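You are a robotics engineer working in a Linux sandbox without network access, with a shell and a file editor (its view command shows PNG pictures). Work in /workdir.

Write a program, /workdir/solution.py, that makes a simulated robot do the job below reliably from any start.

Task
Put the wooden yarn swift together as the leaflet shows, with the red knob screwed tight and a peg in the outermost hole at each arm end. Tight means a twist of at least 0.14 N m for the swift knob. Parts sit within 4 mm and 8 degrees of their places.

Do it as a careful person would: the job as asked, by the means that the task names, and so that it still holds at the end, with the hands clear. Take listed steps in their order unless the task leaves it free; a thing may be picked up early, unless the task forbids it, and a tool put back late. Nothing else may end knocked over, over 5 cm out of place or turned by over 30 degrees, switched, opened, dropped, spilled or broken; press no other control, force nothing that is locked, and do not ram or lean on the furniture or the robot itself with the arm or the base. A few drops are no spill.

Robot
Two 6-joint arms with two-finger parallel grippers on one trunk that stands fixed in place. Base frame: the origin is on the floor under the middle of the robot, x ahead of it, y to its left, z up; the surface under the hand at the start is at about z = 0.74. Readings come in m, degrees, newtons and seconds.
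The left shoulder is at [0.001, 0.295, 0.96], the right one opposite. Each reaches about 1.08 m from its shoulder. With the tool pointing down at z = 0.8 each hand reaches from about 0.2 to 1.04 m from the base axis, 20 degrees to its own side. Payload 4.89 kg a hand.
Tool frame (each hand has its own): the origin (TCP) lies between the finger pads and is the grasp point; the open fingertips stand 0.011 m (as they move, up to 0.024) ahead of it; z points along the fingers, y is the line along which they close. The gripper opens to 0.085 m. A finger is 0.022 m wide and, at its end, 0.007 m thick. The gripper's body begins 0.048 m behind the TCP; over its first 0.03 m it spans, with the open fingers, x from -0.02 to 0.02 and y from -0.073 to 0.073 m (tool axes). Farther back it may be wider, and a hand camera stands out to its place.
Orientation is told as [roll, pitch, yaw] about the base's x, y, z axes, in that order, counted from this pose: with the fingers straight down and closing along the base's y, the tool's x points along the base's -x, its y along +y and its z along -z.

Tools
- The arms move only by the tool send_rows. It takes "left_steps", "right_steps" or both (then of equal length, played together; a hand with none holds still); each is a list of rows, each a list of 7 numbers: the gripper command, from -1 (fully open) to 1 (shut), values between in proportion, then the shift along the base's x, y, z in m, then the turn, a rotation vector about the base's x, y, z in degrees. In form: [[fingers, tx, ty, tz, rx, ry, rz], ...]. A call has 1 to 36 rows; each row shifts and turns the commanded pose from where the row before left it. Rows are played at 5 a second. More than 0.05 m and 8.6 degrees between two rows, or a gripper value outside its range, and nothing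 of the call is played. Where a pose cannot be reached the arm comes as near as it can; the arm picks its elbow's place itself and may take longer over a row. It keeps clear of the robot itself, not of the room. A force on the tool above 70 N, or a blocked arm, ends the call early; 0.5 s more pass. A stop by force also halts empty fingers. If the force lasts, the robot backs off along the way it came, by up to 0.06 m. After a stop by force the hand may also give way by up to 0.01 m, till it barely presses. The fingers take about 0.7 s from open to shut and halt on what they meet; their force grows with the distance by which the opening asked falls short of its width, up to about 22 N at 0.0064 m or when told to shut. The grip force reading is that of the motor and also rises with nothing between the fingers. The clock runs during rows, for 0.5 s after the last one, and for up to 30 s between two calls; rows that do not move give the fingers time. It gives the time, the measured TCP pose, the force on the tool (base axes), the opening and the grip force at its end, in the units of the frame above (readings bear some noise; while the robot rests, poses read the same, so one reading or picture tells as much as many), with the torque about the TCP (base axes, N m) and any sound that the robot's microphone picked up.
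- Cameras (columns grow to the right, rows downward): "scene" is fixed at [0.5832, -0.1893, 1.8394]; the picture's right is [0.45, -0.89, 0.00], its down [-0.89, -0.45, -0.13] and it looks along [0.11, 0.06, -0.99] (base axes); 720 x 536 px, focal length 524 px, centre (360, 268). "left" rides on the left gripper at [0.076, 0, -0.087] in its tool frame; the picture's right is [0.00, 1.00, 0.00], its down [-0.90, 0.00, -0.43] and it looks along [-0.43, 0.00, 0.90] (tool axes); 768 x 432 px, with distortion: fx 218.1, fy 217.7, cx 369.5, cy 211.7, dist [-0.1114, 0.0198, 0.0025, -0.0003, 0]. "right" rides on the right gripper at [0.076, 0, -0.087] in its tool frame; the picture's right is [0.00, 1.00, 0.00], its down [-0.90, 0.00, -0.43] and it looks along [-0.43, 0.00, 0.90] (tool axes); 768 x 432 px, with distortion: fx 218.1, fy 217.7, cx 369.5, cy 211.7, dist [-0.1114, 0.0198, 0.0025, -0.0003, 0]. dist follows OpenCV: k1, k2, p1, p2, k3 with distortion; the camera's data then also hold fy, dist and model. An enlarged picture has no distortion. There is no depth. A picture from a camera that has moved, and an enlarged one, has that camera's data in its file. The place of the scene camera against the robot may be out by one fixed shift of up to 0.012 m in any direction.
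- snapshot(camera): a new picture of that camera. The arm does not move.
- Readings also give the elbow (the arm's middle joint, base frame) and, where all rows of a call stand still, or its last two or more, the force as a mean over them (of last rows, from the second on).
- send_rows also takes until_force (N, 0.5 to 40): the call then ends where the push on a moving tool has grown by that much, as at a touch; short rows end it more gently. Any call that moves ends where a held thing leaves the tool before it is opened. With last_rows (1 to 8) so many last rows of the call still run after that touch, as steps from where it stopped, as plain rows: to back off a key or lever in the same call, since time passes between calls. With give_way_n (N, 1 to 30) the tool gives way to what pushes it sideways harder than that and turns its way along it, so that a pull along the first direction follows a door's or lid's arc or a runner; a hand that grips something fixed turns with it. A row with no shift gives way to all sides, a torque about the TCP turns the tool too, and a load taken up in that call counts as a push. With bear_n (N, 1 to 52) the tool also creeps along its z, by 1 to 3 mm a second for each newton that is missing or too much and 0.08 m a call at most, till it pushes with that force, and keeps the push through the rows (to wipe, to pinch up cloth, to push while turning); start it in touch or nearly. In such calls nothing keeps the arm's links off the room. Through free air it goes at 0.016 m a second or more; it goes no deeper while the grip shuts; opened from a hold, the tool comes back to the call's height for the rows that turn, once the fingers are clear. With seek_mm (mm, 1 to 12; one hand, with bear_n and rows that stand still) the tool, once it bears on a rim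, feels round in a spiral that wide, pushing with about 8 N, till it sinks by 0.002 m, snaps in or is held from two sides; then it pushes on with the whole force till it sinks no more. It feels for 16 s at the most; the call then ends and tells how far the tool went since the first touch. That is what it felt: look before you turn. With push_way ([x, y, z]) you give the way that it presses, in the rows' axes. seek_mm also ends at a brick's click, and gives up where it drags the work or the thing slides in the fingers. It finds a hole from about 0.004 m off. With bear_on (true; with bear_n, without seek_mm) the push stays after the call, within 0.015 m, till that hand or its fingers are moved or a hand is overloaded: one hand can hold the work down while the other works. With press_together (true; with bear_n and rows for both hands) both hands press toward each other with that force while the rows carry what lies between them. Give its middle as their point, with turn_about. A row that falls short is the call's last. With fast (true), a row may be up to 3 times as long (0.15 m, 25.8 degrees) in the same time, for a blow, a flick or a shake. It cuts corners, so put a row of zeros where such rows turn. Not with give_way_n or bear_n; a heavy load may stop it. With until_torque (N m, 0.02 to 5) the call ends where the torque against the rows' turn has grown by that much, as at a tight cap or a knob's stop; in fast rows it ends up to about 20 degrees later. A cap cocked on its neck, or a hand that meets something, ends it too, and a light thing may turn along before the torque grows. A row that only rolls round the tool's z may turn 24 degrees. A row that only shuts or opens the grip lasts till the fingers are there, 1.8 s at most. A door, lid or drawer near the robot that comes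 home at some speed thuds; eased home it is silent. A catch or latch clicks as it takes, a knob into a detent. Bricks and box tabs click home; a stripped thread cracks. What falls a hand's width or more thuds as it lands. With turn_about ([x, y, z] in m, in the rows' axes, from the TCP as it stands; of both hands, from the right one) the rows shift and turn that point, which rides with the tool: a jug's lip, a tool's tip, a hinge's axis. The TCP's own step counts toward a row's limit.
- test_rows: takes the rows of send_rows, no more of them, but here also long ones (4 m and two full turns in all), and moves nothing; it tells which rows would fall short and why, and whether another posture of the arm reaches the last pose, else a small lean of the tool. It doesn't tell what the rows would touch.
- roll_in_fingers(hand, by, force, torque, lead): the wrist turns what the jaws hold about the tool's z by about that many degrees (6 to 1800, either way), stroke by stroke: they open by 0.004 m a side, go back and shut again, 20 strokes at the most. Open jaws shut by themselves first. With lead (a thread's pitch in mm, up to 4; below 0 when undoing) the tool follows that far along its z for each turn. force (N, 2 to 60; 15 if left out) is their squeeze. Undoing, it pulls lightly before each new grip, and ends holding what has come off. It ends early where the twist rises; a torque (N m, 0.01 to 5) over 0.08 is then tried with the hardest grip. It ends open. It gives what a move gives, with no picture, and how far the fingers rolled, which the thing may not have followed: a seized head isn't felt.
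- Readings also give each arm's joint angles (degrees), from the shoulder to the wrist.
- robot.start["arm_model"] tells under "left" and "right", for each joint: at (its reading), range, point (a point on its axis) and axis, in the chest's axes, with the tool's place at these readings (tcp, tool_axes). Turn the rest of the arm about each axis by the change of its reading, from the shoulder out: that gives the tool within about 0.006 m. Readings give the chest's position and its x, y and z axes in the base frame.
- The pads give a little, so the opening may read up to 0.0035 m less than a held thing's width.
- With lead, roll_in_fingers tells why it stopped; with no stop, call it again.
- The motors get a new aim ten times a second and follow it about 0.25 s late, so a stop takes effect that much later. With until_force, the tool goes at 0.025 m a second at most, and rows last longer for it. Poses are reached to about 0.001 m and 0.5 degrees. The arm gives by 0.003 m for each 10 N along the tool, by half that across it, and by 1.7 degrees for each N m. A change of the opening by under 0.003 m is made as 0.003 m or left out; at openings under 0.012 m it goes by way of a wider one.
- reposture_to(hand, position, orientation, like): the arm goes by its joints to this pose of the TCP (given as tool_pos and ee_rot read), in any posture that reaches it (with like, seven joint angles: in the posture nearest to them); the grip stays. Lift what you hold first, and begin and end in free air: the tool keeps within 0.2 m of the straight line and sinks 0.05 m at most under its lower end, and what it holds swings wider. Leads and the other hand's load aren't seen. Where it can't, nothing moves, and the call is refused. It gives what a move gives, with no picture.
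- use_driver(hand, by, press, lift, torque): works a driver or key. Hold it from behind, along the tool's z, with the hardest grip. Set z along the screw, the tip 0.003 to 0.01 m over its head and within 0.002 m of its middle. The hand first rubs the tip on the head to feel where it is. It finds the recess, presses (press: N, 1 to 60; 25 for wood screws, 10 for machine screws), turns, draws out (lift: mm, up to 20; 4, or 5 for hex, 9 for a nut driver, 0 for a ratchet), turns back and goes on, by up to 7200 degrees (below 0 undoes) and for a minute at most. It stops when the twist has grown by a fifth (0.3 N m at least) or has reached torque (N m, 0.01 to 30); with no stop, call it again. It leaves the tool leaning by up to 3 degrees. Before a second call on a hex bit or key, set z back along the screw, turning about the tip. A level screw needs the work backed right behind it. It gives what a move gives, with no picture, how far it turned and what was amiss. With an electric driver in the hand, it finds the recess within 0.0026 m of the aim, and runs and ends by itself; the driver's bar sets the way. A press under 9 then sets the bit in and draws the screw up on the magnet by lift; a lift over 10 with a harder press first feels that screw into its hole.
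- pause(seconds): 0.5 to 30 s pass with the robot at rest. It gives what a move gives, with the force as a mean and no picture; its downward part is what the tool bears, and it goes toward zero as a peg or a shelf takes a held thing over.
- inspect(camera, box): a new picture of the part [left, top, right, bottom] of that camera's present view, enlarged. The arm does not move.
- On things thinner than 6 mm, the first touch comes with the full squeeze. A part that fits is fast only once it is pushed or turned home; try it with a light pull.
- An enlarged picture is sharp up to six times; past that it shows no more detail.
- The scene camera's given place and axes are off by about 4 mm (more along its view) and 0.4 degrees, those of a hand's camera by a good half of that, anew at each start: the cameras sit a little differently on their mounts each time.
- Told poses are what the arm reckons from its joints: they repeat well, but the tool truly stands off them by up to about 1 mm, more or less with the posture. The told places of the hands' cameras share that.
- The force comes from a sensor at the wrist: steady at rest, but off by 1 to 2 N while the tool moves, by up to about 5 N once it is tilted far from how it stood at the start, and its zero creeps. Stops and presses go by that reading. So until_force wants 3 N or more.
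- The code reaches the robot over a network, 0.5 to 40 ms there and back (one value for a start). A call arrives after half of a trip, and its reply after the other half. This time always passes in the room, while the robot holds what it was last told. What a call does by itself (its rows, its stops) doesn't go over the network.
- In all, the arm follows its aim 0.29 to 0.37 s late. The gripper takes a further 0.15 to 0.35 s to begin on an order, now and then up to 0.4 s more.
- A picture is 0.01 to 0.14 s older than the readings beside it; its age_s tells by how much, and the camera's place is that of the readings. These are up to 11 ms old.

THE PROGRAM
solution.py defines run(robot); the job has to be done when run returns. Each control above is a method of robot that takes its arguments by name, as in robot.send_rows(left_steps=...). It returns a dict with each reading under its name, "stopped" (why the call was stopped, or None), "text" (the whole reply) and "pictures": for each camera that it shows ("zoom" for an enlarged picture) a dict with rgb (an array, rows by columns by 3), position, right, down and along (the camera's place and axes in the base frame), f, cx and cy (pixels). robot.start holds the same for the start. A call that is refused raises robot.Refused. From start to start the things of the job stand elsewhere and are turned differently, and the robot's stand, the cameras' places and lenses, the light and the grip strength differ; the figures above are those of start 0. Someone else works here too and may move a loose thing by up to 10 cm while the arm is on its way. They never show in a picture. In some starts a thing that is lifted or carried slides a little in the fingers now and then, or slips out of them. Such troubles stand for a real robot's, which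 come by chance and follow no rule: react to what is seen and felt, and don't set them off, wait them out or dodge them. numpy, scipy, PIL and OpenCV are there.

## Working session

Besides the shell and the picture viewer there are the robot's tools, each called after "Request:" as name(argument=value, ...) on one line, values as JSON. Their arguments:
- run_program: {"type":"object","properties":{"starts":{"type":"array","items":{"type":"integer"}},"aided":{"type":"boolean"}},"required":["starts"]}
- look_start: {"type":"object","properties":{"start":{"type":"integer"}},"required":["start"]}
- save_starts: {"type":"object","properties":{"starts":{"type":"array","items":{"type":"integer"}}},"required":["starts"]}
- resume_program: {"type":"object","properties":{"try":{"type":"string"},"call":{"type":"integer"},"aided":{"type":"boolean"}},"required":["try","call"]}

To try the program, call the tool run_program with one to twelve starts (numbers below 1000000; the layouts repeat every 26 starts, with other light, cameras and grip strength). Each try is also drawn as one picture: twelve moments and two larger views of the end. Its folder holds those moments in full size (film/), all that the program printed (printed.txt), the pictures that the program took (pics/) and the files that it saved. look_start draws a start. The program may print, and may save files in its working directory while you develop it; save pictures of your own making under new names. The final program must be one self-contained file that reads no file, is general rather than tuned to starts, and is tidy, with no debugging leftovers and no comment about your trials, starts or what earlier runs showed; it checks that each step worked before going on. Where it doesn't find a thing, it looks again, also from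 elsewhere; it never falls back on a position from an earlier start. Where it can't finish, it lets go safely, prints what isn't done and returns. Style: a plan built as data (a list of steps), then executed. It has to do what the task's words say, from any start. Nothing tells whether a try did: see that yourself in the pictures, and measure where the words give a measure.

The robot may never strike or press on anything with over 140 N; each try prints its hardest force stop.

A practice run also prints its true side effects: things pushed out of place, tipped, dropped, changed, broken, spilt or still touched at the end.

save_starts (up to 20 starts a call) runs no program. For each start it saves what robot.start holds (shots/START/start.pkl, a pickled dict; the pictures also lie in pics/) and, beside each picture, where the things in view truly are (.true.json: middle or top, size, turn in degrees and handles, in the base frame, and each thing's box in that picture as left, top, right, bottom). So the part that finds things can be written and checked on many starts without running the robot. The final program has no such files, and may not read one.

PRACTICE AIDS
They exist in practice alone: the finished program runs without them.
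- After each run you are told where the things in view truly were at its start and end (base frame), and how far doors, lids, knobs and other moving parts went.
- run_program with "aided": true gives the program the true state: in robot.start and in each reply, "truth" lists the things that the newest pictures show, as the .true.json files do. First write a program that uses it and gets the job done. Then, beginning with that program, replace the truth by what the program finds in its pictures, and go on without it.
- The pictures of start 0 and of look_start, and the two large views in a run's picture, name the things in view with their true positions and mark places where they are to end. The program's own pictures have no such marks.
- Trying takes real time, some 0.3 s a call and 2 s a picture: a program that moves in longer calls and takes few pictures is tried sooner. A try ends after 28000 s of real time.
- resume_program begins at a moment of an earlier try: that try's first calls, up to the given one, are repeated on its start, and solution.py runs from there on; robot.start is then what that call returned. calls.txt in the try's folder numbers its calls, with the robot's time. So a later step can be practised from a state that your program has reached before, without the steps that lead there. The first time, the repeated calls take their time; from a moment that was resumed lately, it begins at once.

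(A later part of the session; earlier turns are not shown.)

```bash
cd /workdir; cat src/h_steps.py | sed -n 330,660p; cat src/i_plan.py; cat scratch/hook.py; cat scratch/x_swing.py; cat scratch/t54.py
```

```text
    def fit_on(self, hand, seat):
        """Lower the held part into its seat, feeling for the hole if need be. Returns as line_up does."""
        for _ in range(3):
            tool, stance = self.line_up(hand, seat)
            left = self.lower(hand, tool, seat.entry, seat.notch)
            for _ in range(2):
                if 5.5 * MM < left < seat.entry + 4 * MM:
                    hand.press([hand.aim] * 3, 5, seek_mm=4)
                    left = self.lower(hand, tool, seat.entry, seat.notch)
            if left < 5.5 * MM:
                return tool, stance
            hand.move(raised(hand.aim, seat.entry + 14 * MM - left), pace=6 * MM)
        raise Trouble(f"the {hand.held.name} does not go into its place")

    def confirm(self, hand, thing, proud=4.5 * MM):
        """Check with a close-up that a part sits in its seat, and no more than so proud of it."""
        thing.pose = raised(thing.pose, TABLE + thing.seat.height - thing.pose[2, 3])
        pose = self.pose_in_seat(hand, thing, thing.seat, proud)
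        if pose is None and thing.shape is PEG:
            pose = self.pose_in_hole(thing, thing.seat, proud)
        if pose is None:
            raise thing.doubt("is not in its place")
        thing.settle_at(pose)

    def twist_in(self, hand, seat):
        """Work a peg into its tight hole by twisting it to and fro: a push hard enough by itself would tip the swift.

        The arm sags under the push, so the peg is leant outward to suit. Returns whether it went all the way in.
        """
        def twisted(yaw):
            return hand.aim @ hand.hold @ level(0, 0, 0, yaw) @ inverse(hand.hold)

        def is_free(yaw):
            pose = twisted(yaw)
            return hand.posture(pose)[0] < 0.996 and self.bench.room(hand, pose, hand.width, hand.held) > 3 * MM

        peg = hand.aim @ hand.hold
        outward = along(bearing((peg - self.bench.one(PIN_FOOT).pose)[:3, 3]))
        leant = pose_of(peg[:3, 3], turn(np.cross(UP, outward) * 3) @ peg[:3, :3]) @ inverse(hand.hold)
        hand.press(hand.between(hand.aim, leant, MM, 0.5), 6)
        for _ in range(8):
            before = hand.pose[2, 3]
            limits = [[0, *itertools.takewhile(is_free, way * np.array([5, 10, 15]))][-1] for way in (-1, 1)]
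            yaws = np.clip((5, 10, 15, 10, 5, 0, -5, -10, -15, -10, -5, 0) * 3, *limits)
            hand.press([twisted(yaw) for yaw in yaws], 6)
            depth = TABLE + seat.height - (hand.pose @ hand.hold)[2, 3]
            if before - hand.pose[2, 3] < 0.5 * MM or depth > 18 * MM:
                break
        return depth > 4 * MM

    def arms_askew(self):
        """How far the arms are turned from their place between the feet."""
        foot, arm = self.bench.one(PIN_FOOT), self.bench.one(LOWER_ARM)
        return wrap(yaw_of(arm.pose) - yaw_of(foot.pose) - arm.seat.yaw, 180) if arm.seated else 0.0

    def arms_at(self, angle):
        """Each arm on the pin, with the pose that it has when the arms are turned so far from their place."""
        return [(arm, arm.pose @ level(0, 0, 0, angle - self.arms_askew()))
                for arm in self.bench.rotor() if not arm.shape.round]

    def choose_turn(self, angle):
        """The hand, arm and grip with which the arms can be turned to an angle from their place, if they have room."""
        rotor, best = self.bench.rotor(), (np.inf,)
        sweep = [self.arms_at(step) for step in np.linspace(self.arms_askew(), angle, 12)]
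        for arm, pose in itertools.chain(*sweep[2:]):
            if self.bench.gap(np.pad(apply(pose, arm.shape.hull()), ((0, 0), (0, 1))), *self.bench.swift()) < 5 * MM:
                return ()
        for hand, stations, yaw in itertools.product(self.hands, zip(*sweep), (0, 180)):
            arm = stations[0][0]
            tool = level(0, 0, 0, yaw) @ bar_grips(arm.shape, [(60, 0)])[0].tool
            path = [raised(pose @ tool, lift) for _, pose in stations for lift in (0, HOVER)]
            cost = max(map(hand.strain, path))
            if cost < best[0] and all(self.bench.room(hand, pose, 45 * MM, *rotor) > 4 * MM for pose in path):
                best = (cost, hand, arm, tool)
        return best[1:]

    def turn_arms(self, angle):
        """Grip an arm near the pin and swing it to an angle from its place. Returns whether there was a way to."""
        way = self.choose_turn(angle)
        if way:
            hand, arm, tool = way
            hand.opening = 45 * MM
            self.travel(hand, raised(arm.pose @ tool, HOVER))
            _, pin = self.sight_pin(hand, arm.seat)
            hand.settle(raised(arm.pose @ tool, HOVER - 10 * MM), play=0.6 * MM)
            if hand.sink((arm.pose @ tool)[2, 3], 3.5 * MM, 5):
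                raise Trouble(f"the fingers met something beside the {arm.name}")
            hand.set_opening(0.0)
            before, path = hand.pose, hand.swing(pin, self.arms_askew() - angle, 2)
            hand.play(path + path[-1:] * 2, until_force=8)
            turned = level(*pin, wrap(yaw_of(hand.pose) - yaw_of(before)))
            self.bench.shift(self.bench.rotor(), level(*pin), turned)
            hand.set_opening(45 * MM)
            hand.move(raised(hand.aim, HOVER), pace=10 * MM)
            self.sight_pin(hand, arm.seat)
        return bool(way)

    def gap_to_arms(self, angle, things):
        """How near, seen from above, the arms come to any of some things that lie lower than they do."""
        hulls = [apply(thing.pose, thing.shape.hull()) for thing in things]
        return min([0.05] + [footprint_gap(arm.shape, pose, hull).min() for arm, pose in self.arms_at(angle)
                             for hull in hulls if hull[:, 2].max() < pose[2, 3]])

    def strays(self):
        """The small parts that lie about."""
        return [thing for thing in self.bench.things
                if thing.known and thing.shape.round and not (thing.seated or thing.racked)]

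    def is_covered(self, thing):
        """Whether an arm keeps the fingers from a part that lies under it."""
        return self.gap_to_arms(self.arms_askew(), [thing]) < 15 * MM and not self.choose_grip([thing], None, True)

    def uncover(self):
        """Turn the arms so as to bare the table under them. Returns whether that could be done."""
        angles = [angle for angle in (35, -35, 25, -25, 0) if abs(angle - self.arms_askew()) > 20]
        angles.sort(key=lambda angle: -self.gap_to_arms(angle, self.strays()))
        return any(map(self.turn_arms, angles))

    def free_hands(self):
        """Draw the hands out of the work and put what they hold back where it came from, or else aside.

        A peg that has entered its hole is left there, as pulling on it would drag the swift along.
        """
        for hand in self.hands:
            thing = hand.held
            if thing:
                thing.pose = hand.pose @ hand.hold
            if thing and thing.shape is PEG and self.stands_in(thing):
                self.let_go(hand, hand.width + 14 * MM)
                thing.doubted = True
            elif thing:
                lift = TABLE + PIN.height + 15 * MM - (hand.aim @ hand.hold)[2, 3]
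                hand.move(raised(hand.aim, max(0.0, lift)), pace=6 * MM)
                home, thing.taken_from = thing.taken_from, []
                standing, lying = self.spots_for(thing, [hand])
                self.put_down(hand, home + (lying + standing if thing.shape is PEG else standing + lying))
            else:
                hand.set_opening(max(hand.opening, hand.width + 10 * MM))
            hand.move(raised(hand.aim, max(0.0, TABLE + 0.2 - hand.aim[2, 3])), pace=20 * MM)

    def is_astray(self, thing):
        """Whether a loose part lies badly or in the way. Pegs and washers are picked up from wherever they lie."""
        if not thing.known or thing.seated or thing.shape in (RACK, LEAFLET, PEG, WASHER):
            return False
        if not thing.flat:
            return not (thing.shape is KNOB and self.stands_in(thing))
        points = apply(thing.pose, thing.shape.hull())
        return any(footprint_gap(*bar, points).min() < 10 * MM for bar in outline_at(self.site, thing))

    def recover(self):
        """After some trouble: free the hands, see where everything is now, and put right what lies astray."""
        self.free_hands()
        turned = False
        for _ in range(6):
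            missing = self.survey()
            if self.bench.swift():
                self.site = self.bench.one(PIN_FOOT).pose
            for thing in filter(self.stands_in, self.bench.things):
                place = self.place_of(thing.seat)
                if thing.known and thing.shape is not PEG and (thing.pose - place)[2, 3] < 4 * MM:
                    thing.settle_at(level(*place[:3, 3], yaw_of(thing.pose)))
            astray = list(filter(self.is_astray, self.bench.things))
            if not turned and (missing or any(map(self.is_covered, self.strays()))) and self.uncover():
                turned = True
            elif astray:
                self.lay_aside(max(astray, key=lambda thing: apply(thing.pose, thing.shape.middle)[2]))
            else:
                break
        if missing or astray:
            raise Trouble(f"the {(missing + astray)[0].name} is lost or lies badly")
        if abs(self.arms_askew()) > 8 and self.gap_to_arms(0, self.strays()) > 15 * MM:
            self.turn_arms(0)

    def carry_out(self, action, details):
        """Do one step of the plan; after trouble, recover and try again, giving things a wider berth."""
        for attempt in range(TRIES):
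            self.berth = min(BERTH + attempt * 10 * MM, 45 * MM)
            try:
                if attempt:
                    self.recover()
                return action(self, *details)
            except (Trouble, ValueError, self.robot.Refused) as trouble:
                print(f"Trouble: {trouble}")
        raise Stuck("one step kept going wrong")

    def stand_down(self):
        """Put down whatever is held and take the hands clear."""
        for _ in range(TRIES):
            try:
                self.free_hands()
                for hand in self.hands:
                    self.park(hand)
                return
            except (Trouble, ValueError, self.robot.Refused) as trouble:
                print(f"Trouble: {trouble}")

    # ------------------------------------------------------------ the kinds of step

    def find_parts(self):
        missing = self.survey()
        if missing:
            raise Stuck(f"the {missing[0].name} is nowhere to be seen")

    def gather(self):
        """Bring the bars that lie too far off within reach."""
        for bar in map(self.bench.one, YAWS):
            if self.is_far(bar):
                self.slide_near(bar)

    def make_room(self):
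        """Choose where to build, move aside what lies there, and fetch small parts from where they would be cut off."""
        for site, blockers in choose_site(self.bench, self.hands):
            if all(free_spots(self.bench, self.hands, thing, outline_at(site, thing)) for thing in blockers):
                self.site = site
                for thing in sorted(blockers, key=lambda thing: thing.shape.round):
                    self.lay_aside(thing)
                for thing in filter(self.is_far, map(self.bench.one, (SPACER, KNOB))):
                    self.lay_aside(thing)
                return
        raise Stuck("there is no room to build the swift")

    def set_foot(self):
        foot = self.bench.one(PIN_FOOT)
        if apart(foot.pose, self.site) > 5 * MM or abs(wrap(yaw_of(foot.pose) - yaw_of(self.site), 180)) > 3:
            self.lay(foot, [self.site])
        foot.seated = True

    def is_filled(self, seat):
        return any(thing.seat == seat for thing in self.bench.swift())

    def put_on(self, seat):
        if not self.bench.swift():
            self.set_foot()
        if not self.is_filled(seat):
            hand = self.take_for(seat)
            thing = hand.held
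            _, stance = self.fit_on(hand, seat)
            self.let_go(hand, stance.opening)
            self.confirm(hand, thing)

    def start_knob(self, seat):
        """Set the knob on the pin and give it half a turn under a light push, so that its thread takes."""
        knob = self.bench.one(KNOB)
        if self.is_filled(seat):
            return
        if self.stands_in(knob):
            hand, _, _, stance = way = self.way_to(knob)
            self.grasp(*way)
        else:
            hand = self.take_for(seat)
            tool, stance = self.line_up(hand, seat)
            hand.sink(tool[2, 3], 1.2 * MM)
            if (hand.pose - tool)[2, 3] > seat.entry - 2.5 * MM:
                hand.press([hand.aim] * 3, 4, seek_mm=4)
            if not 4 * MM < (hand.pose - tool)[2, 3] < seat.entry - 2.5 * MM:
                raise Trouble("the knob does not go on the pin")
        angle = min(180, hand.posture(hand.aim)[2] + 160)
        hand.press(hand.swing((hand.pose @ hand.hold)[:3, 3], angle, 8), 3)
        self.let_go(hand, stance.opening)
        knob.settle_at(level(*knob.pose[:3, 3]))

    def wrench(self, hand):
        """Grip the knob hard and turn it on by small steps. Returns the greatest twist that was felt."""
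        slack, twists = hand.twist, []
        hand.set_opening(0.0)
        while len(twists) < 8 and sum(twist > TIGHT * 1.3 for twist in twists) < 2:
            hand.press([hand.aim] * 2 + hand.swing(hand.aim[:3, 3], 4, 1), 2.5)
            twists.append(hand.twist - slack)
        hand.set_opening(50 * MM)
        return sorted(twists)[-2]

    def tighten(self, seat):
        """Run the knob down its thread, twist it tight and check that it has come all the way down."""
        self.start_knob(seat)
        hand, knob, _, _ = way = self.way_to(self.bench.one(KNOB))
        tool = self.approach(*way)
        hand.sink(tool[2, 3], 3.5 * MM, 5)
        for _ in range(6):
            resists = hand.roll(1080)
            hand.move(raised(tool, (hand.pose - tool)[2, 3]))
            if resists and self.wrench(hand) > TIGHT * 1.1:
                hand.move(raised(tool, HOVER), pace=10 * MM)
                return self.confirm(hand, knob, 3 * MM)
        raise knob.doubt("does not get tight")

    def leave_peg(self, hand, tool, stance, proud):
        """Bring the arm level again by its peg, let go and check the peg."""
        peg = hand.held
        hand.move(tool, pace=3 * MM)
        self.let_go(hand, stance.opening)
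        self.confirm(hand, peg, proud)

    def put_peg(self, seats):
        """Fill a hole: one where a peg stands half in, the one across from a lone peg, or else the farthest."""
        for peg in filter(self.stands_in, self.bench.things):
            hand, _, _, stance = way = self.way_to(peg)
            self.grasp(*way)
            self.twist_in(hand, peg.seat)
            tool = level(*peg.pose[:2, 3], TABLE + peg.seat.height, yaw_of(peg.pose)) @ inverse(hand.hold)
< truncated lines 301-357 >
...g", Worker.put_peg, OUTER_HOLES) for nth in ("first", "second", "third", "fourth")),
    ("square the arms and check the pegs", Worker.go_over, OUTER_HOLES),
]


def run(robot):
    worker = Worker(robot)
    for index, (_, action, *details) in enumerate(PLAN):
        try:
            worker.carry_out(action, details)
        except Exception as reason:
            print(f"Giving up: {reason}. Not done: " + "; ".join(name for name, *_ in PLAN[index:]))
            break
    else:
        print("The swift is together.")
    worker.stand_down()


# ======== DEV HOOK ========
import pickle, time, os, sys
np.set_printoptions(precision=1, suppress=True, linewidth=200)
_LOG = open('log.txt', 'w')
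def log(*a, out=False):
    print(*a, file=_LOG, flush=True)
    if out: print(*a)
def _ps(p): return f"{p[:3,3]*1000} yaw {yaw_of(p):.1f} sl {min(slant(p),180-slant(p)):.1f}"
_NAMES = {v: k for k, v in list(globals().items()) if isinstance(v, Shape)}
_SEEN = set()
class _Proxy:
    def __init__(s, r): s.r = r; s.n = 0; s.pics = 0; s.start = r.start; s.Refused = r.Refused; s.t = 0; s.drop = None; s.step = 0
    def __getattr__(s, name):
        f = getattr(s.r, name)
        def call(**k):
            s.n += 1; rep = f(**k); s.t = rep.get('t', s.t)
            for p in rep.get('pictures', {}).values(): p['no'] = s.n
            h = k.get('hand') or k.get('camera') or ('left' if 'left_steps' in k else 'right')
            if name in ('inspect', 'snapshot'): log(f'#{s.n} {name} {h} {k.get("box","")}')
            elif h + '_tool_pos' in rep:
                rows = k.get(h + '_steps', []); o = {a: b for a, b in k.items() if not a.endswith('_steps')}
                log(f'#{s.n} t{s.t} {name[:4]} {h[0]} {len(rows)}r d{np.sum(rows,0)[1:4]*1000 if rows else ""} {o or ""} -> {np.array(rep[h+"_tool_pos"])*1000} {rep[h+"_ee_rot"]} w{rep[h+"_width"]*1000:.1f} F{rep[h+"_force"]} T{rep[h+"_torque"]} {rep["stopped"] or ""} {rep.get("sound","")} e{rep[h+"_joint angles"][3]}')
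                txt = ' | '.join(l for l in rep['text'].split('\n') if l.strip() and 'joints allow' not in l and not l.startswith(('left_', 'right_', 'chest', 't:')))
                if txt not in _SEEN and not rep['stopped'] or name != 'send_rows' or any(k in txt.lower() for k in ('sound', 'heard', 'short', 'reach')): log('   TEXT', txt)
                _SEEN.add(txt)
            return rep
        def dropping(**k):
            key = s.drop and s.drop['hand'].name + '_steps'
            if not s.drop or key not in k: return call(**k)
            if not s.drop['hand'].held: s.drop = None; return call(**k)
            if s.drop['skip'] > 0: s.drop['skip'] -= 1; return call(**k)
            d, s.drop = s.drop, None
            rows = k[key]; n = int(d['share'] * len(rows)); g = 1 - 2 * (d['hand'].width + 0.016) / 0.085
            log(f"   INJECT drop of {d['hand'].held.name} at row {n} of {len(rows)}", out=True)
            call(**{key: (rows[:n] + [[g, *r[1:]] for r in rows[n:n + 4]] + [[g, 0, 0, 0, 0, 0, 0]] * 3)[:36]}, **{a: b for a, b in k.items() if a == 'until_force'})
            call(**{key: [[g, 0, 0, 0, 0, 0, 0]]})
            rep = call(**{key: [[1, 0, 0, 0, 0, 0, 0]]}); rep['stopped'] = 'injected'
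            return rep
        return dropping if name == 'send_rows' else call
_vi = View.__init__
def _vinit(self, picture, *a, **k):
    _vi(self, picture, *a, **k); self.no = picture.get('no', 0)
    self.meta = {k: v for k, v in picture.items() if k != 'rgb'}; self.meta['sum'] = int(np.asarray(picture['rgb']).astype(np.int64).sum())
_gs = gripper_shape
def gripper_shape(w):
    s = _gs(w); s.w = w; return s
def _enc(sh): return _NAMES.get(sh) or (('grip', sh.w) if hasattr(sh, 'w') else [(_enc(m.shape), m.pose) for m in sh.pieces])
_REC = open('fits.pkl', 'wb')
View.__init__ = _vinit
_count = [0]
def _draw(view, shape, pose, others, name):
    im = view.rgb.astype(np.uint8).copy()
    e, px, n = view.edges(shape, pose, others)
    for p, q, k in zip(px, n, e.kinds):
        cv2.line(im, tuple(((p + q * 1.5) * 16).astype(int)), tuple(((p + q * 5) * 16).astype(int)), [(255,255,0),(0,255,0),(0,255,255),(255,0,255),(0,128,255)][k], 1, cv2.LINE_AA, 4)
    cv2.imwrite(name, im[..., ::-1], [cv2.IMWRITE_JPEG_QUALITY, 85])
_refine = refine
def refine(views, shape, guess, spread, play=2 * MM, others=(), prior=None):
    fit = _refine(views, shape, guess, spread, play, others, prior)
    if sys._getframe(1).f_code.co_name == 'polished': return fit
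    nm = _NAMES.get(shape, 'GROUP'); _count[0] += 1
    fr = sys._getframe(1); loc = fr.f_locals if fr.f_code.co_name == 'locate' else None
    pickle.dump(dict(n=_count[0], caller=(fr.f_back if loc else fr).f_code.co_name, views=[(v.meta, v.pose, [(_enc(a), b) for a, b in v.blockers]) for v in views], shape=_enc(shape), guess=guess, spread=spread, play=play,
        others=[(_enc(a), b) for a, b in others], prior=prior, fit=tuple(fit), locate={k: loc[k] for k in ('guess', 'reach', 'turn_reach', 'height')} if loc else None), _REC); _REC.flush()
    log(f'   fit{_count[0]} {nm} #{views[0].no} {_ps(fit.pose)} d{(fit.pose-guess)[:3,3]*1000} score {fit.score:.2f} ' + ' '.join(f'{k}:{v:.2f}' for k, v in sorted(fit.marks.items())))
    if views[0].distortion is None and shape is not LEAFLET: _draw(views[0], shape, fit.pose, others, f'f{_count[0]:03d}_{nm}.jpg')
    return fit
_lf = locate_fallen; _SEEKS = open('seeks.pkl', 'wb')
def locate_fallen(views, shape, guess, reach, others):
    t = time.process_time(); fit = _lf(views, shape, guess, reach, others); _count[0] += 1; nm = _NAMES[shape]
    pickle.dump(dict(n=_count[0], views=[(v.meta, v.pose, [(_enc(a), b) for a, b in v.blockers]) for v in views], shape=nm, guess=guess, reach=reach, others=[(_enc(a), b) for a, b in others], fit=tuple(fit)), _SEEKS); _SEEKS.flush()
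    log(f'   SEEK{_count[0]} {nm} guess {guess[:2,3]*1000} -> ' + (f'{_ps(fit.pose)} tilt {slant(fit.pose):.0f} score {fit.score:.2f}' if fit.pose is not None else 'none'), f'{time.process_time()-t:.0f}s', out=True)
    for i, v in enumerate(views): _draw(v, shape, guess if fit.pose is None else fit.pose, others, f's{_count[0]:03d}_{i}_{nm}.jpg')
    return fit
_cal = calibrate
def calibrate(views, shape, guess, others):
    m, fits = _cal(views, shape, guess, others)
    log('   CALIB', m[:3,3]*1000, np.round(turn_between(np.eye(3), m[:3,:3]), 2).tolist(), 'bar', _ps(fits[0].pose), [round(f.score, 2) for f in fits])
    return m, fits
def _wrap(cls, name, show):
    f = getattr(cls, name)
    def g(self, *a, **k):
        t = time.time(); r = f(self, *a, **k); show(self, a, r, time.time() - t); return r
    setattr(cls, name, g)
_wrap(Handler, 'choose_grip', lambda s, a, r, t: log(f'   GRIP {t:.1f}s', (r[0].name, r[1].name, 'cost', round(r[2].cost, 1), round(r[3].cost, 1), 'open', round(r[3].opening*1000), _ps(r[3].pose @ r[2].tool)) if r else None))
_wrap(Handler, 'lower', lambda s, a, r, t: log(f'   LOWER left {r*1000:.1f} of {a[2]*1000:.0f}', out=False))
_wrap(Looker, 'measure_hold', lambda s, a, r, t: log('   HOLD', a[0].hold[:3,3]*1000, turn_between(DOWN, a[0].hold[:3,:3])))
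_SEATS = [p[2] for p in PLAN if len(p) > 2 and isinstance(p[2], Seat)] + OUTER_HOLES
def _save(w, name):
    r = w.robot; views = w.bench.map.views if w.bench.map else []
    st = dict(step=r.step, top=w.bench.map.top if w.bench.map else None, site=w.site, call=r.n,
              things=[{k: _SEATS.index(v) if k == 'seat' and v else v for k, v in t.__dict__.items() if k != 'shape'} for t in w.bench.things],
              hands=[dict(aim=h.aim, opening=h.opening, mount=h.mount, offset=h.offset, camera=h.camera, hold=h.hold, held=w.bench.things.index(h.held) if h.held else None) for h in w.hands])
    pickle.dump(st, open(name, 'wb'))
def _load(robot, run_dir, k):
    st = pickle.load(open(f'{run_dir}/state{k}.pkl', 'rb')); s0 = pickle.load(open(f'{run_dir}/start.pkl', 'rb'))
    now = robot.start; robot.start = s0; w = Worker(robot); robot.n = st['call']
    pickle.dump(s0, open('start.pkl', 'wb'))
    w.site = st['site']
    w.bench.map = TableMap.__new__(TableMap); w.bench.map.top = st['top']; w.bench.map.views = []
    for t, d in zip(w.bench.things, st['things']):
        t.__dict__.update(d); t.seat = None if t.seat is None else _SEATS[t.seat]
        if not isinstance(t.taken_from, list): t.taken_from = []
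    robot.step = st.get('step', k) if isinstance(k, str) else k
    for h, d in zip(w.hands, st['hands']):
        h.__dict__.update(d); h.held = None if d['held'] is None else w.bench.things[d['held']]; h.pose = h.aim; h.width = h.opening
        if h.name + '_tool_pos' in now: h.read(now)
    return w
_print = print
def print(*a, **k):
    if a and isinstance(a[0], str) and a[0].startswith('Trouble') and 'file' not in k: _print(*a, file=_LOG, flush=True)
    _print(*a, **k)
_rec = Worker.recover
def _recover(self):
    _save(self, f'staterec{self.robot.n}.pkl'); log(f'== RECOVER call {self.robot.n} t {self.robot.t}', out=True); _rec(self)
Worker.recover = _recover
_wrap(Worker, 'twist_in', lambda s, a, r, t: log(f'   TWIST {r} left {((a[0].pose @ a[0].hold)[2,3]-0.791)*1000:.1f}', out=not r))
_wrap(Worker, 'wrench', lambda s, a, r, t: log(f'   WRENCH {r:.2f}', out=True))
_wrap(Looker, 'verify', lambda s, a, r, t: log(f'   VERIFY {a[0].name} {r.score:.2f}'))
RESUME = None; _DONE = []
def run(robot):
    import traceback
    robot = _Proxy(robot); t0 = time.time()
    if RESUME: w = _load(robot, *RESUME)
    else:
        pickle.dump(dict(robot.start), open('start.pkl', 'wb')); w = Worker(robot)
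    try:
        for k, (name, action, *details) in enumerate(PLAN):
            if k < robot.step: continue
            robot.step = k
            if RESUME and isinstance(RESUME[1], str) and not _DONE:
                def action(w, *d, inner=action):
                    if not _DONE: _DONE.append(1); w.recover()
                    return inner(w, *d)
            if 'before' in globals() and before(w, k) == 'stop': break
            _save(w, f'state{k}.pkl'); log(f'== {k} {name} (call {robot.n}, t {robot.t}, real {time.time()-t0:.0f})')
            w.carry_out(action, details)
        _save(w, f'state{len(PLAN)}.pkl'); log(f'== end {len(PLAN)} (call {robot.n}, t {robot.t}, real {time.time()-t0:.0f})', out=True)
        if 'extra' in globals(): extra(w)
        else: w.stand_down()
    except Exception:
        log(traceback.format_exc()); log(f'FAILED in step {k} call {robot.n}:', traceback.format_exc().strip().split('\n')[-1], out=True)
        w.stand_down()
def before(w, k):
    if k == 15:
        old = [(t, t.pose) for t in w.bench.rotor()]
        for a in (68, -68, 58, -58):
            if w.turn_arms(a):
                log('INJECT swing', a, out=True); break
        for t, p in old: t.pose = p
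_wrap(Looker, 'check_pegs', lambda s, a, r, t: log('   CHECKPEGS gone', len(r), 'askew', round(Worker.arms_askew(s), 1), out=True))
# planning fuzz: a peg lies somewhere near the swift; perfect execution
exec(open('/workdir/scratch/dev.py').read())
import os
exec(open('/workdir/scratch/hook.py').read().replace("open('log.txt', 'w')","open('/dev/null','w')").replace("open('fits.pkl', 'wb')","open('/dev/null','wb')").replace("open('seeks.pkl', 'wb')","open('/dev/null','wb')").replace("open('start.pkl', 'wb')","open('/dev/null','wb')"))
class R: start={}; Refused=KeyError; n=0; t=0
Worker.recover=_rec
T=[]
def print(*a,**k):
    if 'GRIP' not in a[0]: T.append(a[0].replace('Trouble: ','!').replace('the fingers cannot get at the peg','noget'))
def turn_arms(s,angle):
    way=s.choose_turn(angle)
    if way:
        ax=s.bench.one(PIN_FOOT).pose; s.bench.shift(s.bench.rotor(),ax,ax@level(0,0,0,angle-s.arms_askew())); T.append(f'turn{angle}')
    return bool(way)
def drag_clear(s,t):
    for _ in range(4):
        h,p,st,shift,b=s.choose_drag(t); t.pose=shifted(t.pose,shift); T.append(f'drag{np.linalg.norm(shift)*1000:.0f}/{180-slant(p.tool):.0f}'); flop(s,t)
        if s.choose_grip([t],None,loose=True): return
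def flop(s,t):
    p=PEG.posed((*apply(t.pose,PEG.middle)[:2],TABLE+8*MM),turn(UP*bearing(t.pose[:3,2]))@turn((0,90,0)))
    if min(sh.distance(q,apply(p,np.outer(np.linspace(.004,.096,24),UP))).min() for sh,q in s.bench.besides(t))>6*MM: t.pose=p
def take(s,h,t,g,st): t.pose=st.pose; h.held=t; h.hold=inverse(g.tool); t.taken_from=[]; t.racked=False
def put_down(s,h,spots):
    t=h.held
    for sp in spots:
        st=s.stance_at(h,t,sp,h.hold)
        if st.pose is not None: t.pose=st.pose; h.held=None; T.append('lay'); return
    raise Trouble('cannot put down')
Worker.turn_arms=turn_arms; Worker.drag_clear=drag_clear; Worker.take=take; Worker.put_down=put_down
Worker.survey=lambda s:[]; Worker.free_hands=lambda s:None
def act(s):
    free=[x for x in OUTER_HOLES if not s.is_filled(x)]
    s.take_for(s.next_hole(OUTER_HOLES) if hasattr(s,'next_hole') else max(free,key=lambda seat:s.place_of(seat)[0,3]-sum(o.on is seat.on for o in free)))
RUNS=sorted(glob.glob('/workdir/runs/060_*')+glob.glob('/workdir/runs/077_*'))
def case(seed):
    rng=np.random.default_rng(seed); run=RUNS[rng.integers(len(RUNS))]; k=int(rng.integers(14,18))
    if not os.path.exists(f'{run}/state{k}.pkl'): return None
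    w=_load(R(),run,k); b=w.bench; foot=b.one(PIN_FOOT).pose
    if any(t.shape is PEG and not(t.seated or t.racked) for t in b.things): return None
    peg=next(t for t in b.things if t.shape is PEG and t.racked); peg.racked=False
    for _ in range(3000):
        mode=rng.choice(['free','foot','rack','prop'],p=[.35,.4,.15,.1])
        c=(b.one(RACK).pose if mode=='rack' else foot)[:3,3]
        xy=c+along(rng.uniform(0,360))*rng.uniform(0.05,0.17 if mode!='free' else .26); yaw=rng.uniform(0,360)
        if mode in('foot','rack') and rng.random()<.6: yaw=yaw_of(b.one(RACK).pose if mode=='rack' else foot)+90*rng.integers(4)+rng.normal()*5
        pose=PEG.posed((*xy[:2],TABLE+(8 if mode!='prop' else 22)*MM),turn(UP*yaw)@turn((0,90 if mode!='prop' else rng.choice([73,107]),0)))
        pts=apply(pose,np.outer(np.linspace(.004,.096,24),UP))
        g=min(sh.distance(p,pts).min() for sh,p in b.besides(peg))-8*MM
        if b.map.inside(pts).min()>10*MM and g>0 and (mode=='free' or g<(10 if mode!='prop' else 3)*MM): break
    else: return None
    peg.pose=pose
    return w,peg,mode,run,k
if __name__=='__main__' and len(sys.argv)>2:
  for seed in (range(int(sys.argv[1]),int(sys.argv[2])) if sys.argv[1]!='-' else map(int,sys.argv[2:])):
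    c=case(seed)
    if not c: continue
    w,peg,mode,run,k=c; T.clear(); t0=time.time(); p0=peg.pose; first=[1]; TRIES=4
    def action(s):
        if first: first.pop(); raise Trouble('')
        act(s)
    try: w.carry_out(action,[]); ok='ok  '
    except Stuck: ok='FAIL'
    loc=apply(inverse(w.bench.one(PIN_FOOT).pose),apply(p0,PEG.middle))*1000
    _print(ok,seed,run[-12:],k,mode,loc.round(),round(wrap(bearing(p0[:3,2])-yaw_of(w.bench.one(PIN_FOOT).pose))),' '.join(T[1:]),f'{time.time()-t0:.0f}s',flush=True)
```

```bash
cd /workdir; sed -n 620,660p src/h_steps.py; cat src/i_plan.py; cat scratch/ed.py; cat scratch/x_drops.py
```

```text
        self.let_go(hand, stance.opening)
        self.confirm(hand, peg, proud)

    def put_peg(self, seats):
        """Fill a hole: one where a peg stands half in, the one across from a lone peg, or else the farthest."""
        for peg in filter(self.stands_in, self.bench.things):
            hand, _, _, stance = way = self.way_to(peg)
            self.grasp(*way)
            self.twist_in(hand, peg.seat)
            tool = level(*peg.pose[:2, 3], TABLE + peg.seat.height, yaw_of(peg.pose)) @ inverse(hand.hold)
            return self.leave_peg(hand, tool, stance, 4 * MM)
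        free = [seat for seat in seats if not self.is_filled(seat)]
        seat = max(free, key=lambda seat: self.place_of(seat)[0, 3] - sum(other.on is seat.on for other in free))
        hand = self.take_for(seat)
        for _ in range(3):
            tool, stance = self.line_up(hand, seat)
            if hand.sink(tool[2, 3] - 13 * MM, 1.2 * MM, 3) and self.twist_in(hand, seat):
                return self.leave_peg(hand, tool, stance, 2.8 * MM)
            hand.move(raised(tool, seat.entry + 14 * MM), pace=4 * MM)
        raise Trouble("the peg does not go into its hole")

    def square_arms(self):
        """The arms turn freely, so the knob or the fingers may have dragged them out of their place."""
        if abs(self.arms_askew()) > 3:
            self.turn_arms(0)
        if abs(self.arms_askew()) > 6:
            raise Trouble("the arms are not midway between the feet")

    def go_over(self, seats):
        """Look at the finished swift once more. A peg that is not where it belongs is put there anew."""
        while not all(map(self.is_filled, seats)):
            self.put_peg(seats)
        self.square_arms()
        if self.check_pegs():
            raise Trouble("a peg is not in its hole")


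# ---------------------------------------------------------------- the plan

# A part's seat: the part that carries it, how far out on that, how it is turned against it, the height of its
# underside over the table, how far it travels from entering to sitting, and how deep its notch has to mesh.
Seat = namedtuple("Seat", "shape on out yaw height entry notch")


def on_pin(shape, height, on=PIN_FOOT, yaw=0, notch=0):
    return Seat(shape, on, 0.0, yaw, height * MM, PIN.height - (height + notch) * MM, notch * MM)


OUTER_HOLES = [Seat(PEG, arm, out * MM, 0, 51 * MM, 16 * MM, 0.0)
               for arm in (LOWER_ARM, UPPER_ARM) for out in (190, -190)]

PLAN = [
    ("find the parts", Worker.find_parts),
    ("check the cameras", Worker.check_cameras),
    ("see where the parts lie now", Worker.find_parts),
    ("gather the parts", Worker.gather),
    ("make room", Worker.make_room),
    ("set out the foot with the pin", Worker.set_foot),
    ("lay the cross foot over it", Worker.put_on, on_pin(CROSS_FOOT, 0, yaw=90, notch=12)),
    ("put on the spacer", Worker.put_on, on_pin(SPACER, 24)),
    ("put on the first washer", Worker.put_on, on_pin(WASHER, 46)),
    ("put on the lower arm", Worker.put_on, on_pin(LOWER_ARM, 49, yaw=45)),
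    ("lay the upper arm over it", Worker.put_on, on_pin(UPPER_ARM, 49, on=LOWER_ARM, yaw=90, notch=9)),
    ("put on the second washer", Worker.put_on, on_pin(WASHER, 67)),
    ("set the knob on the pin", Worker.start_knob, on_pin(KNOB, 70.5)),
    ("screw the knob tight", Worker.tighten, on_pin(KNOB, 70.5)),
    *((f"put in the {nth} peg", Worker.put_peg, OUTER_HOLES) for nth in ("first", "second", "third", "fourth")),
    ("square the arms and check the pegs", Worker.go_over, OUTER_HOLES),
]


def run(robot):
    worker = Worker(robot)
    for index, (_, action, *details) in enumerate(PLAN):
        try:
            worker.carry_out(action, details)
        except Exception as reason:
            print(f"Giving up: {reason}. Not done: " + "; ".join(name for name, *_ in PLAN[index:]))
            break
    else:
        print("The swift is together.")
    worker.stand_down()
def sub(f,*pairs):
    s=open('/workdir/src/'+f).read()
    for a,b in pairs:
        assert a in s,(f,a)
        s=s.replace(a,b)
    open('/workdir/src/'+f,'w').write(s)
def cut(f,start,end,new):
    s=open('/workdir/src/'+f).read()
    a=s.index(start); b=s.index(end,a+1) if end else len(s)
    open('/workdir/src/'+f,'w').write(s[:a]+new+s[b:])
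# injected drops: GROUPS = list of (steps with a drop, last step)
GROUPS = [((4, 5, 6, 7, 8, 9), 9), ((4, 5, 6, 7, 8, 9), 9), ((10, 11, 13, 14, 15, 16), 16)]
_S = {}
def before(w, k):
    if not _S:
        seed = int(abs(w.hands[0].base[0] * 1e6 + w.hands[1].lens.focal[0] * 1e3 + w.hands[0].lens.centre[0] * 1e4)) % 100000
        _S['rng'] = np.random.default_rng(seed); _S['group'] = GROUPS[seed % len(GROUPS)]; log('GROUP', _S['group'], out=True)
    if k > _S['group'][1]: return 'stop'
    _S['armed'] = k in _S['group'][0] and not (RESUME and isinstance(RESUME[1], str) and not _DONE)
_take = Handler.take
def take(self, hand, thing, grip, stance):
    _take(self, hand, thing, grip, stance)
    if _S.get('armed'):
        _S['armed'] = False; r = _S['rng']
        skip = int(r.choice([0, 1, 2, 4], p=[0.65, 0.2, 0.1, 0.05]))
        self.robot.drop = dict(hand=hand, skip=skip, share=r.uniform(0.1, 0.95))
Handler.take = take
```

```bash
cd /workdir; cat src/g_looking.py
```

```text
# ---------------------------------------------------------------- moving about and looking

# Bars of one size: the one with its notch on top, and the one with its notch underneath.
LOOKALIKES = {shape: pair for pair in ((LOWER_ARM, UPPER_ARM), (PIN_FOOT, CROSS_FOOT)) for shape in pair}

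# Where the hand cameras look the table over from: x, y for the left, y for the right, z, yaw for the left.
LOOKOUTS = [(0.63, 0.14, -0.40, 1.17, 0), (0.70, 0.24, -0.50, 1.13, -25), (0.66, 0.05, -0.31, 1.10, 20)]

# Views that show up a camera's mount: the tool's spin and lean, where in the picture the bar lies, and how far off.
CHECK_VIEWS = [(0, 0, 0, -0.3, 0.17), (-100, 0, 0.8, -0.6, 0.15), (0, -25, -0.8, 0, 0.2), (0, 25, -0.8, -0.6, 0.15),
               (100, 25, 0.8, -0.6, 0.15), (100, -25, 0.8, 0, 0.2)]

# Where in the picture a fallen thing lies in the views that are taken of it.
SEEK_VIEWS = [(0.55, 0.05), (0, -0.4), (-0.55, 0.05)]

# How far a travelling hand keeps off things, and how far a carried peg may have slid down in the fingers unseen.
BERTH = 14 * MM
SLIDE = 20 * MM

PARKED = {"left": (0.50, 0.52, 1.05), "right": (0.50, -0.68, 1.05)}


class Looker:
    """Moves the hands about over the bench and finds out where things are."""

    def __init__(self, robot):
        self.robot, self.bench = robot, Bench()
        self.hands = [Hand(robot, name) for name in ("left", "right")]
        self.berth = BERTH

    def other(self, hand):
        return self.hands[hand is self.hands[0]]

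    def room_on_way(self, hand, path):
        """How near the gripper and its load come to anything along a path."""
        rooms = [self.bench.room(hand, pose, max(hand.opening, hand.width), hand.held) for pose in path]
        if hand.held:
            slide = SLIDE * (hand.held.shape is PEG)
            rooms += [self.bench.room_for(hand.held, pose @ hand.hold, slide) for pose in path]
        return min(rooms)

    def kept_low(self, hand, path, lowest):
        """The path, let down toward some height along the stretches where there is ample room under it."""
        dips = np.zeros(len(path))
        for i, pose in enumerate(path):
            for dip in np.arange(12 * MM, pose[2, 3] - lowest, 12 * MM):
                if self.room_on_way(hand, [raised(pose, -dip)]) < self.berth + 14 * MM:
                    break
                dips[i] = dip
        return [raised(pose, -dips[max(i - 3, 0):i + 4].min()) for i, pose in enumerate(path)]

    def cross(self, hand, target):
        """Rise no higher than is needed to pass over things, cross, and come down to the target."""
        lowest = min(hand.aim[2, 3], target[2, 3])
        for floor in lowest + np.arange(0, 0.25, 0.012):
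            start, end = (hand.drawn_in(raised(pose, max(0.0, floor - pose[2, 3]))) for pose in (hand.aim, target))
            path = [start, *hand.between(start, end, 12 * MM, 3)]
            if self.room_on_way(hand, path) > self.berth:
                break
        if hand.held:
            path = self.kept_low(hand, path, lowest)
            hand.move(*path[:-1:2], path[-1], target, pace=25 * MM)
        else:
            hand.move(start, end, target, pace=45 * MM)

    def travel(self, hand, target):
        """Cross to a target once the other hand is out of the way."""
        self.park(self.other(hand))
        self.cross(hand, target)

    def park(self, hand):
        place = tool_pose(PARKED[hand.name])
        if apart(hand.aim, place) > 0.02:
            self.cross(hand, place)

    def look_over(self, lookout):
        """Map the table from a pair of wide pictures."""
        x, *ys, z, yaw = lookout
        for hand, y, side in zip(self.hands, ys, (1, -1)):
            if (hand.aim[1, 3] - y) * side < -0.05:
                self.park(hand)
        for hand, y, side in zip(self.hands, ys, (1, -1)):
            tool = tool_pose((0, 0, 0), side * yaw, 10)
            hand.opening = WIDEST
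            self.cross(hand, shifted(tool, np.array((x, y, z)) - (tool @ hand.camera)[:3, 3]))
        table = TableMap([hand.overview() for hand in self.hands])
        if self.bench.map:
            table.top = self.bench.map.top
        self.bench.map = table

    def verify(self, thing, guess):
        """Fit a thing to the wide pictures near a guess, and judge that by a close-up and against its lookalike."""
        shapes, others = LOOKALIKES.get(thing.shape, [thing.shape]), self.bench.near(guess, thing)
        views, turn_reach = self.bench.map.views_of(guess), 0 if thing.shape.round else 4
        wide = {shape: locate(views, shape, guess, 14 * MM, turn_reach, 3, others) for shape in shapes}
        if wide[thing.shape].score < 0.2:
            return wide[thing.shape]
        hand = min(self.hands, key=lambda hand: apart(hand.pose, guess))
        view = hand.close_up(middle_of(thing.shape, wide[thing.shape].pose, 15 * MM))
        close = {shape: locate([view], shape, wide[shape].pose, 4 * MM, turn_reach / 4, 3, others) for shape in shapes}
        scores = {shape: min((wide[shape].score + 2 * fit.score) / 3, fit.score + 0.1) for shape, fit in close.items()}
        likeliest = max(shapes, key=lambda shape: scores[shape] + 0.3 * close[shape].marks.get("lip", 0.35))
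        pose = close[thing.shape].pose
        return Fit(level(*pose[:2, 3], TABLE, yaw_of(pose)), scores[thing.shape] * (likeliest is thing.shape), {})

    def find(self, thing):
        """Look for a loose thing where it last was and then wherever its colour shows."""
        guesses = [] if thing.pose is None else [level(*thing.pose[:2, 3], TABLE, yaw_of(thing.pose))]
        guesses += self.bench.map.patches(thing.shape, 3, taken=self.bench.besides(thing))
        best = Fit(None, 0.0, {})
        for guess in guesses:
            if thing.shape is RACK and guess[0, 0] < 0:
                guess = guess @ level(0, 0, 0, 180)
            best = max(best, self.verify(thing, guess), key=lambda fit: fit.score)
            if best.score > 0.62:
                break
        if best.score > 0.45:
            thing.pose = best.pose
        return best.score > 0.45

    def view_from(self, hand, point, spin, lean, *sight, distance):
        """The tool's pose with a point at some place in the camera's picture, so far off or as much more as is safe."""
        tool = tool_pose((0, 0, 0), hand.posture(tool_pose(point))[1] + spin, lean)
        tool = shifted(tool, point - apply(tool @ hand.camera, unit(np.array([*sight, 1])) * distance))
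        while self.bench.room(hand, tool, WIDEST) < 20 * MM:
            tool = raised(tool, 15 * MM)
        return tool

    def seek_near(self, thing, guess):
        """Look from three sides at a place where a thing may lie any way round."""
        shape, reach = thing.shape, (90 if thing.shape.round else 45) * MM
        point = np.array([*apply(guess, shape.middle)[:2], TABLE + 30 * MM])
        hand = min(self.hands, key=lambda hand: overreach(hand, point, 0))
        half = shape.size[:2] / 2 + reach
        corners = apply(level(*point, yaw_of(guess)), list(itertools.product(*zip(-half, half), (-0.03, 0.05))))
        views = []
        for sight in SEEK_VIEWS:
            self.travel(hand, hand.drawn_in(self.view_from(hand, point, 0, 0, *sight, distance=0.3)))
            views.append(hand.close_up(corners))
        return locate_fallen(views, shape, guess, reach, self.bench.besides(thing))

    def seek(self, thing):
        """Look for a fallen thing where its colour shows and where it last was, and then where it seemed likeliest."""
        shape, best = thing.shape, Fit(thing.pose, 0.0, {})
        size = shape.size[[2, 1]] if shape is PEG else shape.size[:2]
        patches = self.bench.map.patches(RACK if shape is WASHER else shape, 2, size, self.bench.besides(thing))
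        guesses = sorted(patches + [thing.pose],
                         key=lambda guess: apart(guess, thing.pose) + 0.12 * (guess is thing.pose))
        for guess in guesses + [None]:
            best = max(best, self.seek_near(thing, best.pose if guess is None else guess), key=lambda fit: fit.score)
            if best.score > 0.78:
                break
        if best.score > 0.55:
            thing.racked = thing.racked and np.linalg.norm((best.pose - thing.pose)[:3, 3]) < 4 * MM
            thing.pose = best.pose
        return best.score > 0.55

    def find_rack(self):
        """What stands in the rack goes along with it."""
        rack = self.bench.one(RACK)
        before = rack.pose
        if self.find(rack) and before is None:
            for shape, places in ((PEG, RACK_PEGS), (WASHER, RACK_WASHERS)):
                for thing, place in zip((thing for thing in self.bench.things if thing.shape is shape), places):
                    thing.pose, thing.racked = rack.pose @ place, True
        elif before is not None:
            self.bench.shift([thing for thing in self.bench.things if thing.racked], before, rack.pose)

    def fit_body(self, views, things, reach, turn_reach):
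        """Fit some parts of the swift as one body. Returns how well they show."""
        base = self.bench.one(PIN_FOOT).pose
        body = group(base, [(thing.shape, thing.pose) for thing in things])
        fit = locate(views, body, base, reach, turn_reach, 1.0, self.bench.near(base, *things))
        if fit.score > 0.35:
            self.bench.shift(things, base, level(*fit.pose[:2, 3], TABLE, yaw_of(fit.pose)))
        return fit.score

    def fit_swift(self, views, reach, turn_reach):
        """Fit what has been put together; its arms can turn against its feet. Returns whether it shows."""
        swift, rotor = self.bench.swift(), self.bench.rotor()
        found = self.fit_body(views, swift, reach, turn_reach) > (0.35 if len(swift) > 1 else 0.6)
        if found and rotor:
            self.fit_body(views, rotor, MM, 45)
            self.fit_body(views, [thing for thing in swift if thing not in rotor], MM, turn_reach + 8)
        return found

    def place_of(self, seat):
        """Where a part belongs, by what has been put together so far."""
        carrier = self.bench.one(seat.on).pose
        return level(*apply(carrier, (seat.out, 0, 0))[:2], TABLE + seat.height, yaw_of(carrier) + seat.yaw)

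    def sight_hole(self, hand, seat):
        """Fit the end of an arm, which may sag or rise, to a close-up. Returns the picture and the hole's place."""
        arm, mouth = self.bench.one(seat.on), raised(self.place_of(seat), seat.entry)
        view = hand.close_up(middle_of(WASHER, mouth, 30 * MM))
        end, best = arm.pose @ level(seat.out, 0, 0), Fit(None, 0.0, {})
        for tilt in (0, 1.2, -1.2, 2.4, -2.4):
            guess = nudge(arm.pose, (0, 0, 0, 0, tilt, 0)) @ level(seat.out, 0, 0)
            fit = locate([view], group(end, [(arm.shape, arm.pose)]), guess, 14 * MM, 4, 2 if tilt else 0.5,
                         self.bench.near(mouth, arm))
            best = max(best, fit._replace(score=fit.score - 0.02 * abs(tilt)), key=lambda fit: fit.score)
            if best.score > 0.83:
                break
        if best.score < 0.4:
            raise Trouble("the end of the arm is not where it was")
        self.bench.shift(self.bench.rotor(), end, level(*best.pose[:2, 3], end[2, 3], yaw_of(best.pose)))
        return view, best.pose[:3, 3] + UP * (TABLE + seat.height - end[2, 3])

    def sight_pin(self, hand, seat):
        """Fit the swift and then its pin to a close-up. Returns the picture and the place of the pin."""
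        foot = self.bench.one(PIN_FOOT)
        top = max(thing.pose[2, 3] + thing.shape.height for thing in self.bench.swift())
        view = hand.close_up(np.vstack([middle_of(SPACER, level(*foot.pose[:2, 3], top - SPACER.height), 20 * MM),
                                        apply(foot.pose, PIN.hull()[-8:] * (4, 4, 1))]))
        if not self.fit_swift([view], 8 * MM, 3):
            raise Trouble("the swift is not where it was")
        fit = refine([view], PIN, foot.pose, (1, 1, 0.3, 0, 0, 0), 1.2 * MM, self.bench.near(foot.pose, foot))
        return view, (*(fit.pose if fit.score > 0.4 else foot.pose)[:2, 3], TABLE + seat.height)

    def sight_seat(self, hand, seat):
        """A close-up of a seat, and where exactly a part has to sit by that picture."""
        view, place = (self.sight_hole if seat.out else self.sight_pin)(hand, seat)
        return view, level(*place, yaw_of(self.place_of(seat)))

    def pose_in_seat(self, hand, thing, seat, proud):
        """The pose of a part in a seat, if a close-up shows it there and no more than so proud."""
        view, place = self.sight_seat(hand, seat)
        place = place @ level(0, 0, 0, 180 * (abs(wrap(yaw_of(thing.pose) - yaw_of(place))) > 90))
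        spread = (0.4, 0.4, 5, 3, 3, 0) if thing.shape is PEG else (0.5, 0.5, 5, 0, 0, 0 if thing.shape.round else 3)
        sag = TABLE + seat.height - place[2, 3]
        others = [(shape, raised(pose, -sag)) for shape, pose in self.bench.near(place, thing)]
        fit = max((refine([view], thing.shape, raised(place, lift), spread, 3 * MM, others, place)
                   for lift in (0, 5 * MM, 10 * MM)), key=lambda fit: fit.score)
        if fit.marks.get("body", fit.score) < (0.75 if thing.shape is PEG else 0.45):
            return None
        if (fit.pose - place)[2, 3] > proud:
            return None
        return level(*place[:2, 3], TABLE + seat.height, yaw_of(fit.pose))

    def pose_in_hole(self, peg, seat, proud):
        """Look at a hole in an arm, from two sides if need be. Returns the pose of a peg if one sits in it."""
        point = apply(self.place_of(seat), PEG.middle)
        hand = min(self.hands, key=lambda hand: overreach(hand, point, 0))
        for sight in SEEK_VIEWS[::2]:
            self.travel(hand, hand.drawn_in(self.view_from(hand, point, 0, 0, *sight, distance=0.28)))
            pose = self.pose_in_seat(hand, peg, seat, proud)
            if pose is not None:
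                return pose
        return None

    def holds_peg(self, seat):
        stand_in = Thing("peg", PEG, self.place_of(seat))
        peg = next((thing for thing in self.bench.swift() if thing.seat == seat), stand_in)
        return self.pose_in_hole(peg, seat, 4 * MM) is not None

    def check_pegs(self):
        """See which holes hold pegs; a knock may have swung the arms by quarter turns. Returns those not seen."""
        pegs = [thing for thing in self.bench.rotor() if thing.shape is PEG]
        filled = [seat for seat in OUTER_HOLES if pegs and self.holds_peg(seat)]
        axis = self.bench.one(PIN_FOOT).pose

        def unseen(yaw):
            swing = axis @ level(0, 0, 0, yaw) @ inverse(axis)
            return [peg for peg in pegs if all(apart(swing @ peg.pose, self.place_of(seat)) > 0.05 for seat in filled)]

        yaw = min((0, 90, -90, 180), key=lambda yaw: len(unseen(yaw)))
        gone = unseen(yaw)
        self.bench.shift(self.bench.rotor(), axis, axis @ level(0, 0, 0, yaw))
        for peg in gone:
            peg.doubt("is not in its hole")
        return gone

    def survey(self):
        """Find everything, from further lookouts if something does not show from the first. Returns what is missing."""
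        bench, foot = self.bench, self.bench.one(PIN_FOOT)
        wanted = [thing for thing in bench.things if not thing.seated and thing.shape is not LEAFLET]
        for lookout in LOOKOUTS:
            self.look_over(lookout)
            if bench.one(LEAFLET).pose is None:
                bench.one(LEAFLET).pose = bench.map.find_leaflet(View(self.robot.start["pictures"]["scene"])).pose
            if bench.swift():
                views = bench.map.views_of(foot.pose)
                found = self.fit_swift(views, 12 * MM, 4) or self.fit_swift(views, 0.11, 30)
                if not found and bench.swift() == [foot]:
                    foot.doubt("has been upset")
                    wanted.insert(0, foot)
            for thing in wanted:
                if thing.shape is RACK:
                    self.find_rack()
                elif thing.pose is None:
                    self.find(thing)
                elif not thing.racked:
                    thing.doubted = thing.doubted or not thing.flat or not self.find(thing)
            if lookout is LOOKOUTS[0]:
                wanted += self.check_pegs()
            for thing in wanted:
                thing.doubted = thing.doubted and not self.seek(thing)
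            wanted = [thing for thing in wanted if not thing.known]
            if not wanted:
                break
        return wanted

    def check_camera(self, hand, thing):
        """Work out how a camera sits on its mount, and how high its arm takes the table to be, from views of a bar."""
        views = []
        for *way, distance in CHECK_VIEWS:
            tool = self.view_from(hand, apply(thing.pose, UP * thing.shape.height), *way, distance=distance)
            if np.isfinite(hand.strain(tool)):
                self.travel(hand, tool)
                views.append(hand.close_up(middle_of(thing.shape, thing.pose, 8 * MM)))
        mount, fits = calibrate(views, thing.shape, thing.pose, self.bench.near(thing.pose, thing))
        if sum(fit.score > 0.6 for fit in fits) < 4:
            raise Trouble(f"the {thing.name} did not show well enough to check the {hand.name} camera")
        hand.correct(mount, UP * (TABLE - fits[0].pose[2, 3]))

    def check_cameras(self):
        bars = [self.bench.one(shape) for shape in (LOWER_ARM, UPPER_ARM, CROSS_FOOT)]
        for hand in self.hands:
            self.check_camera(hand, min(bars, key=lambda bar: abs(overreach(hand, bar.pose[:3, 3], 0.6))))

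    def look_at(self, hand, thing, reach=12 * MM):
        """Find a thing in a close-up near its last known place. Returns whether it is there."""
        shape, pose = thing.shape, thing.pose
        view = hand.close_up(middle_of(shape, pose, reach))
        if thing.tumbled:
            pose = level(*apply(pose, shape.middle), yaw_of(pose))
            shape = group(pose, [(shape, thing.pose)])
        fit = locate([view], shape, pose, reach, 0 if shape.round else 3, 1.0, self.bench.near(pose, thing))
        if fit.score > 0.45:
            self.bench.shift([thing], pose, fit.pose)
        return fit.score > 0.45

    def measure_hold(self, hand):
        """See how the held thing sits between the pads, where it can slide and tip. Returns how well it shows."""
        thing = hand.held
        shape, guess = thing.shape, hand.pose @ hand.hold
        shank = apply(guess, PEG.hull()[:32] * (2, 2, 1.6) - UP * 25 * MM)
        view = hand.close_up(shank if shape is PEG else middle_of(shape, guess, 5 * MM))
        guess, others = view.tool @ hand.hold, self.bench.near(guess, thing)
        spread = np.array([5, 0.5, 2.5, 0.8, 5, 0 if shape.round else 0.8])

        def merit(fit):
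            """A slide along the line of sight hardly shows, so an unexpected pose has to fit clearly better."""
            return fit.score - 0.12 * ramp(np.linalg.norm((fit.pose - guess)[:3, 3]), 1.5 * MM, 3.5 * MM)

        fit = refine([view], shape, guess, spread, 2.5 * MM, others)
        for sunk in np.arange(0, {PEG: 30, SPACER: 15, KNOB: 15}.get(shape, 5), 5) * MM:
            if merit(fit) < (0.8 if shape is PEG else 0.7):
                slid = search([view], shape, raised(guess, -sunk), (15 * MM, 1.5 * MM), 0, others)
                fit = max(fit, refine([view], shape, slid, spread, 3 * MM, others), key=merit)
        if abs((inverse(guess) @ fit.pose)[2, 3]) < 1.5 * MM:
            tipped = not shape.round or slant(inverse(guess) @ fit.pose) > 3
            firm = refine([view], shape, fit.pose, spread * (1, 1, 0, tipped, tipped, 1), 1.5 * MM, others, prior=guess)
            fit = firm if shape.round or firm.score > fit.score - 0.1 else fit
        if fit.score > 0.4:
            hand.hold = inverse(view.tool) @ fit.pose
        thing.pose = hand.pose @ hand.hold
        return fit.score
```

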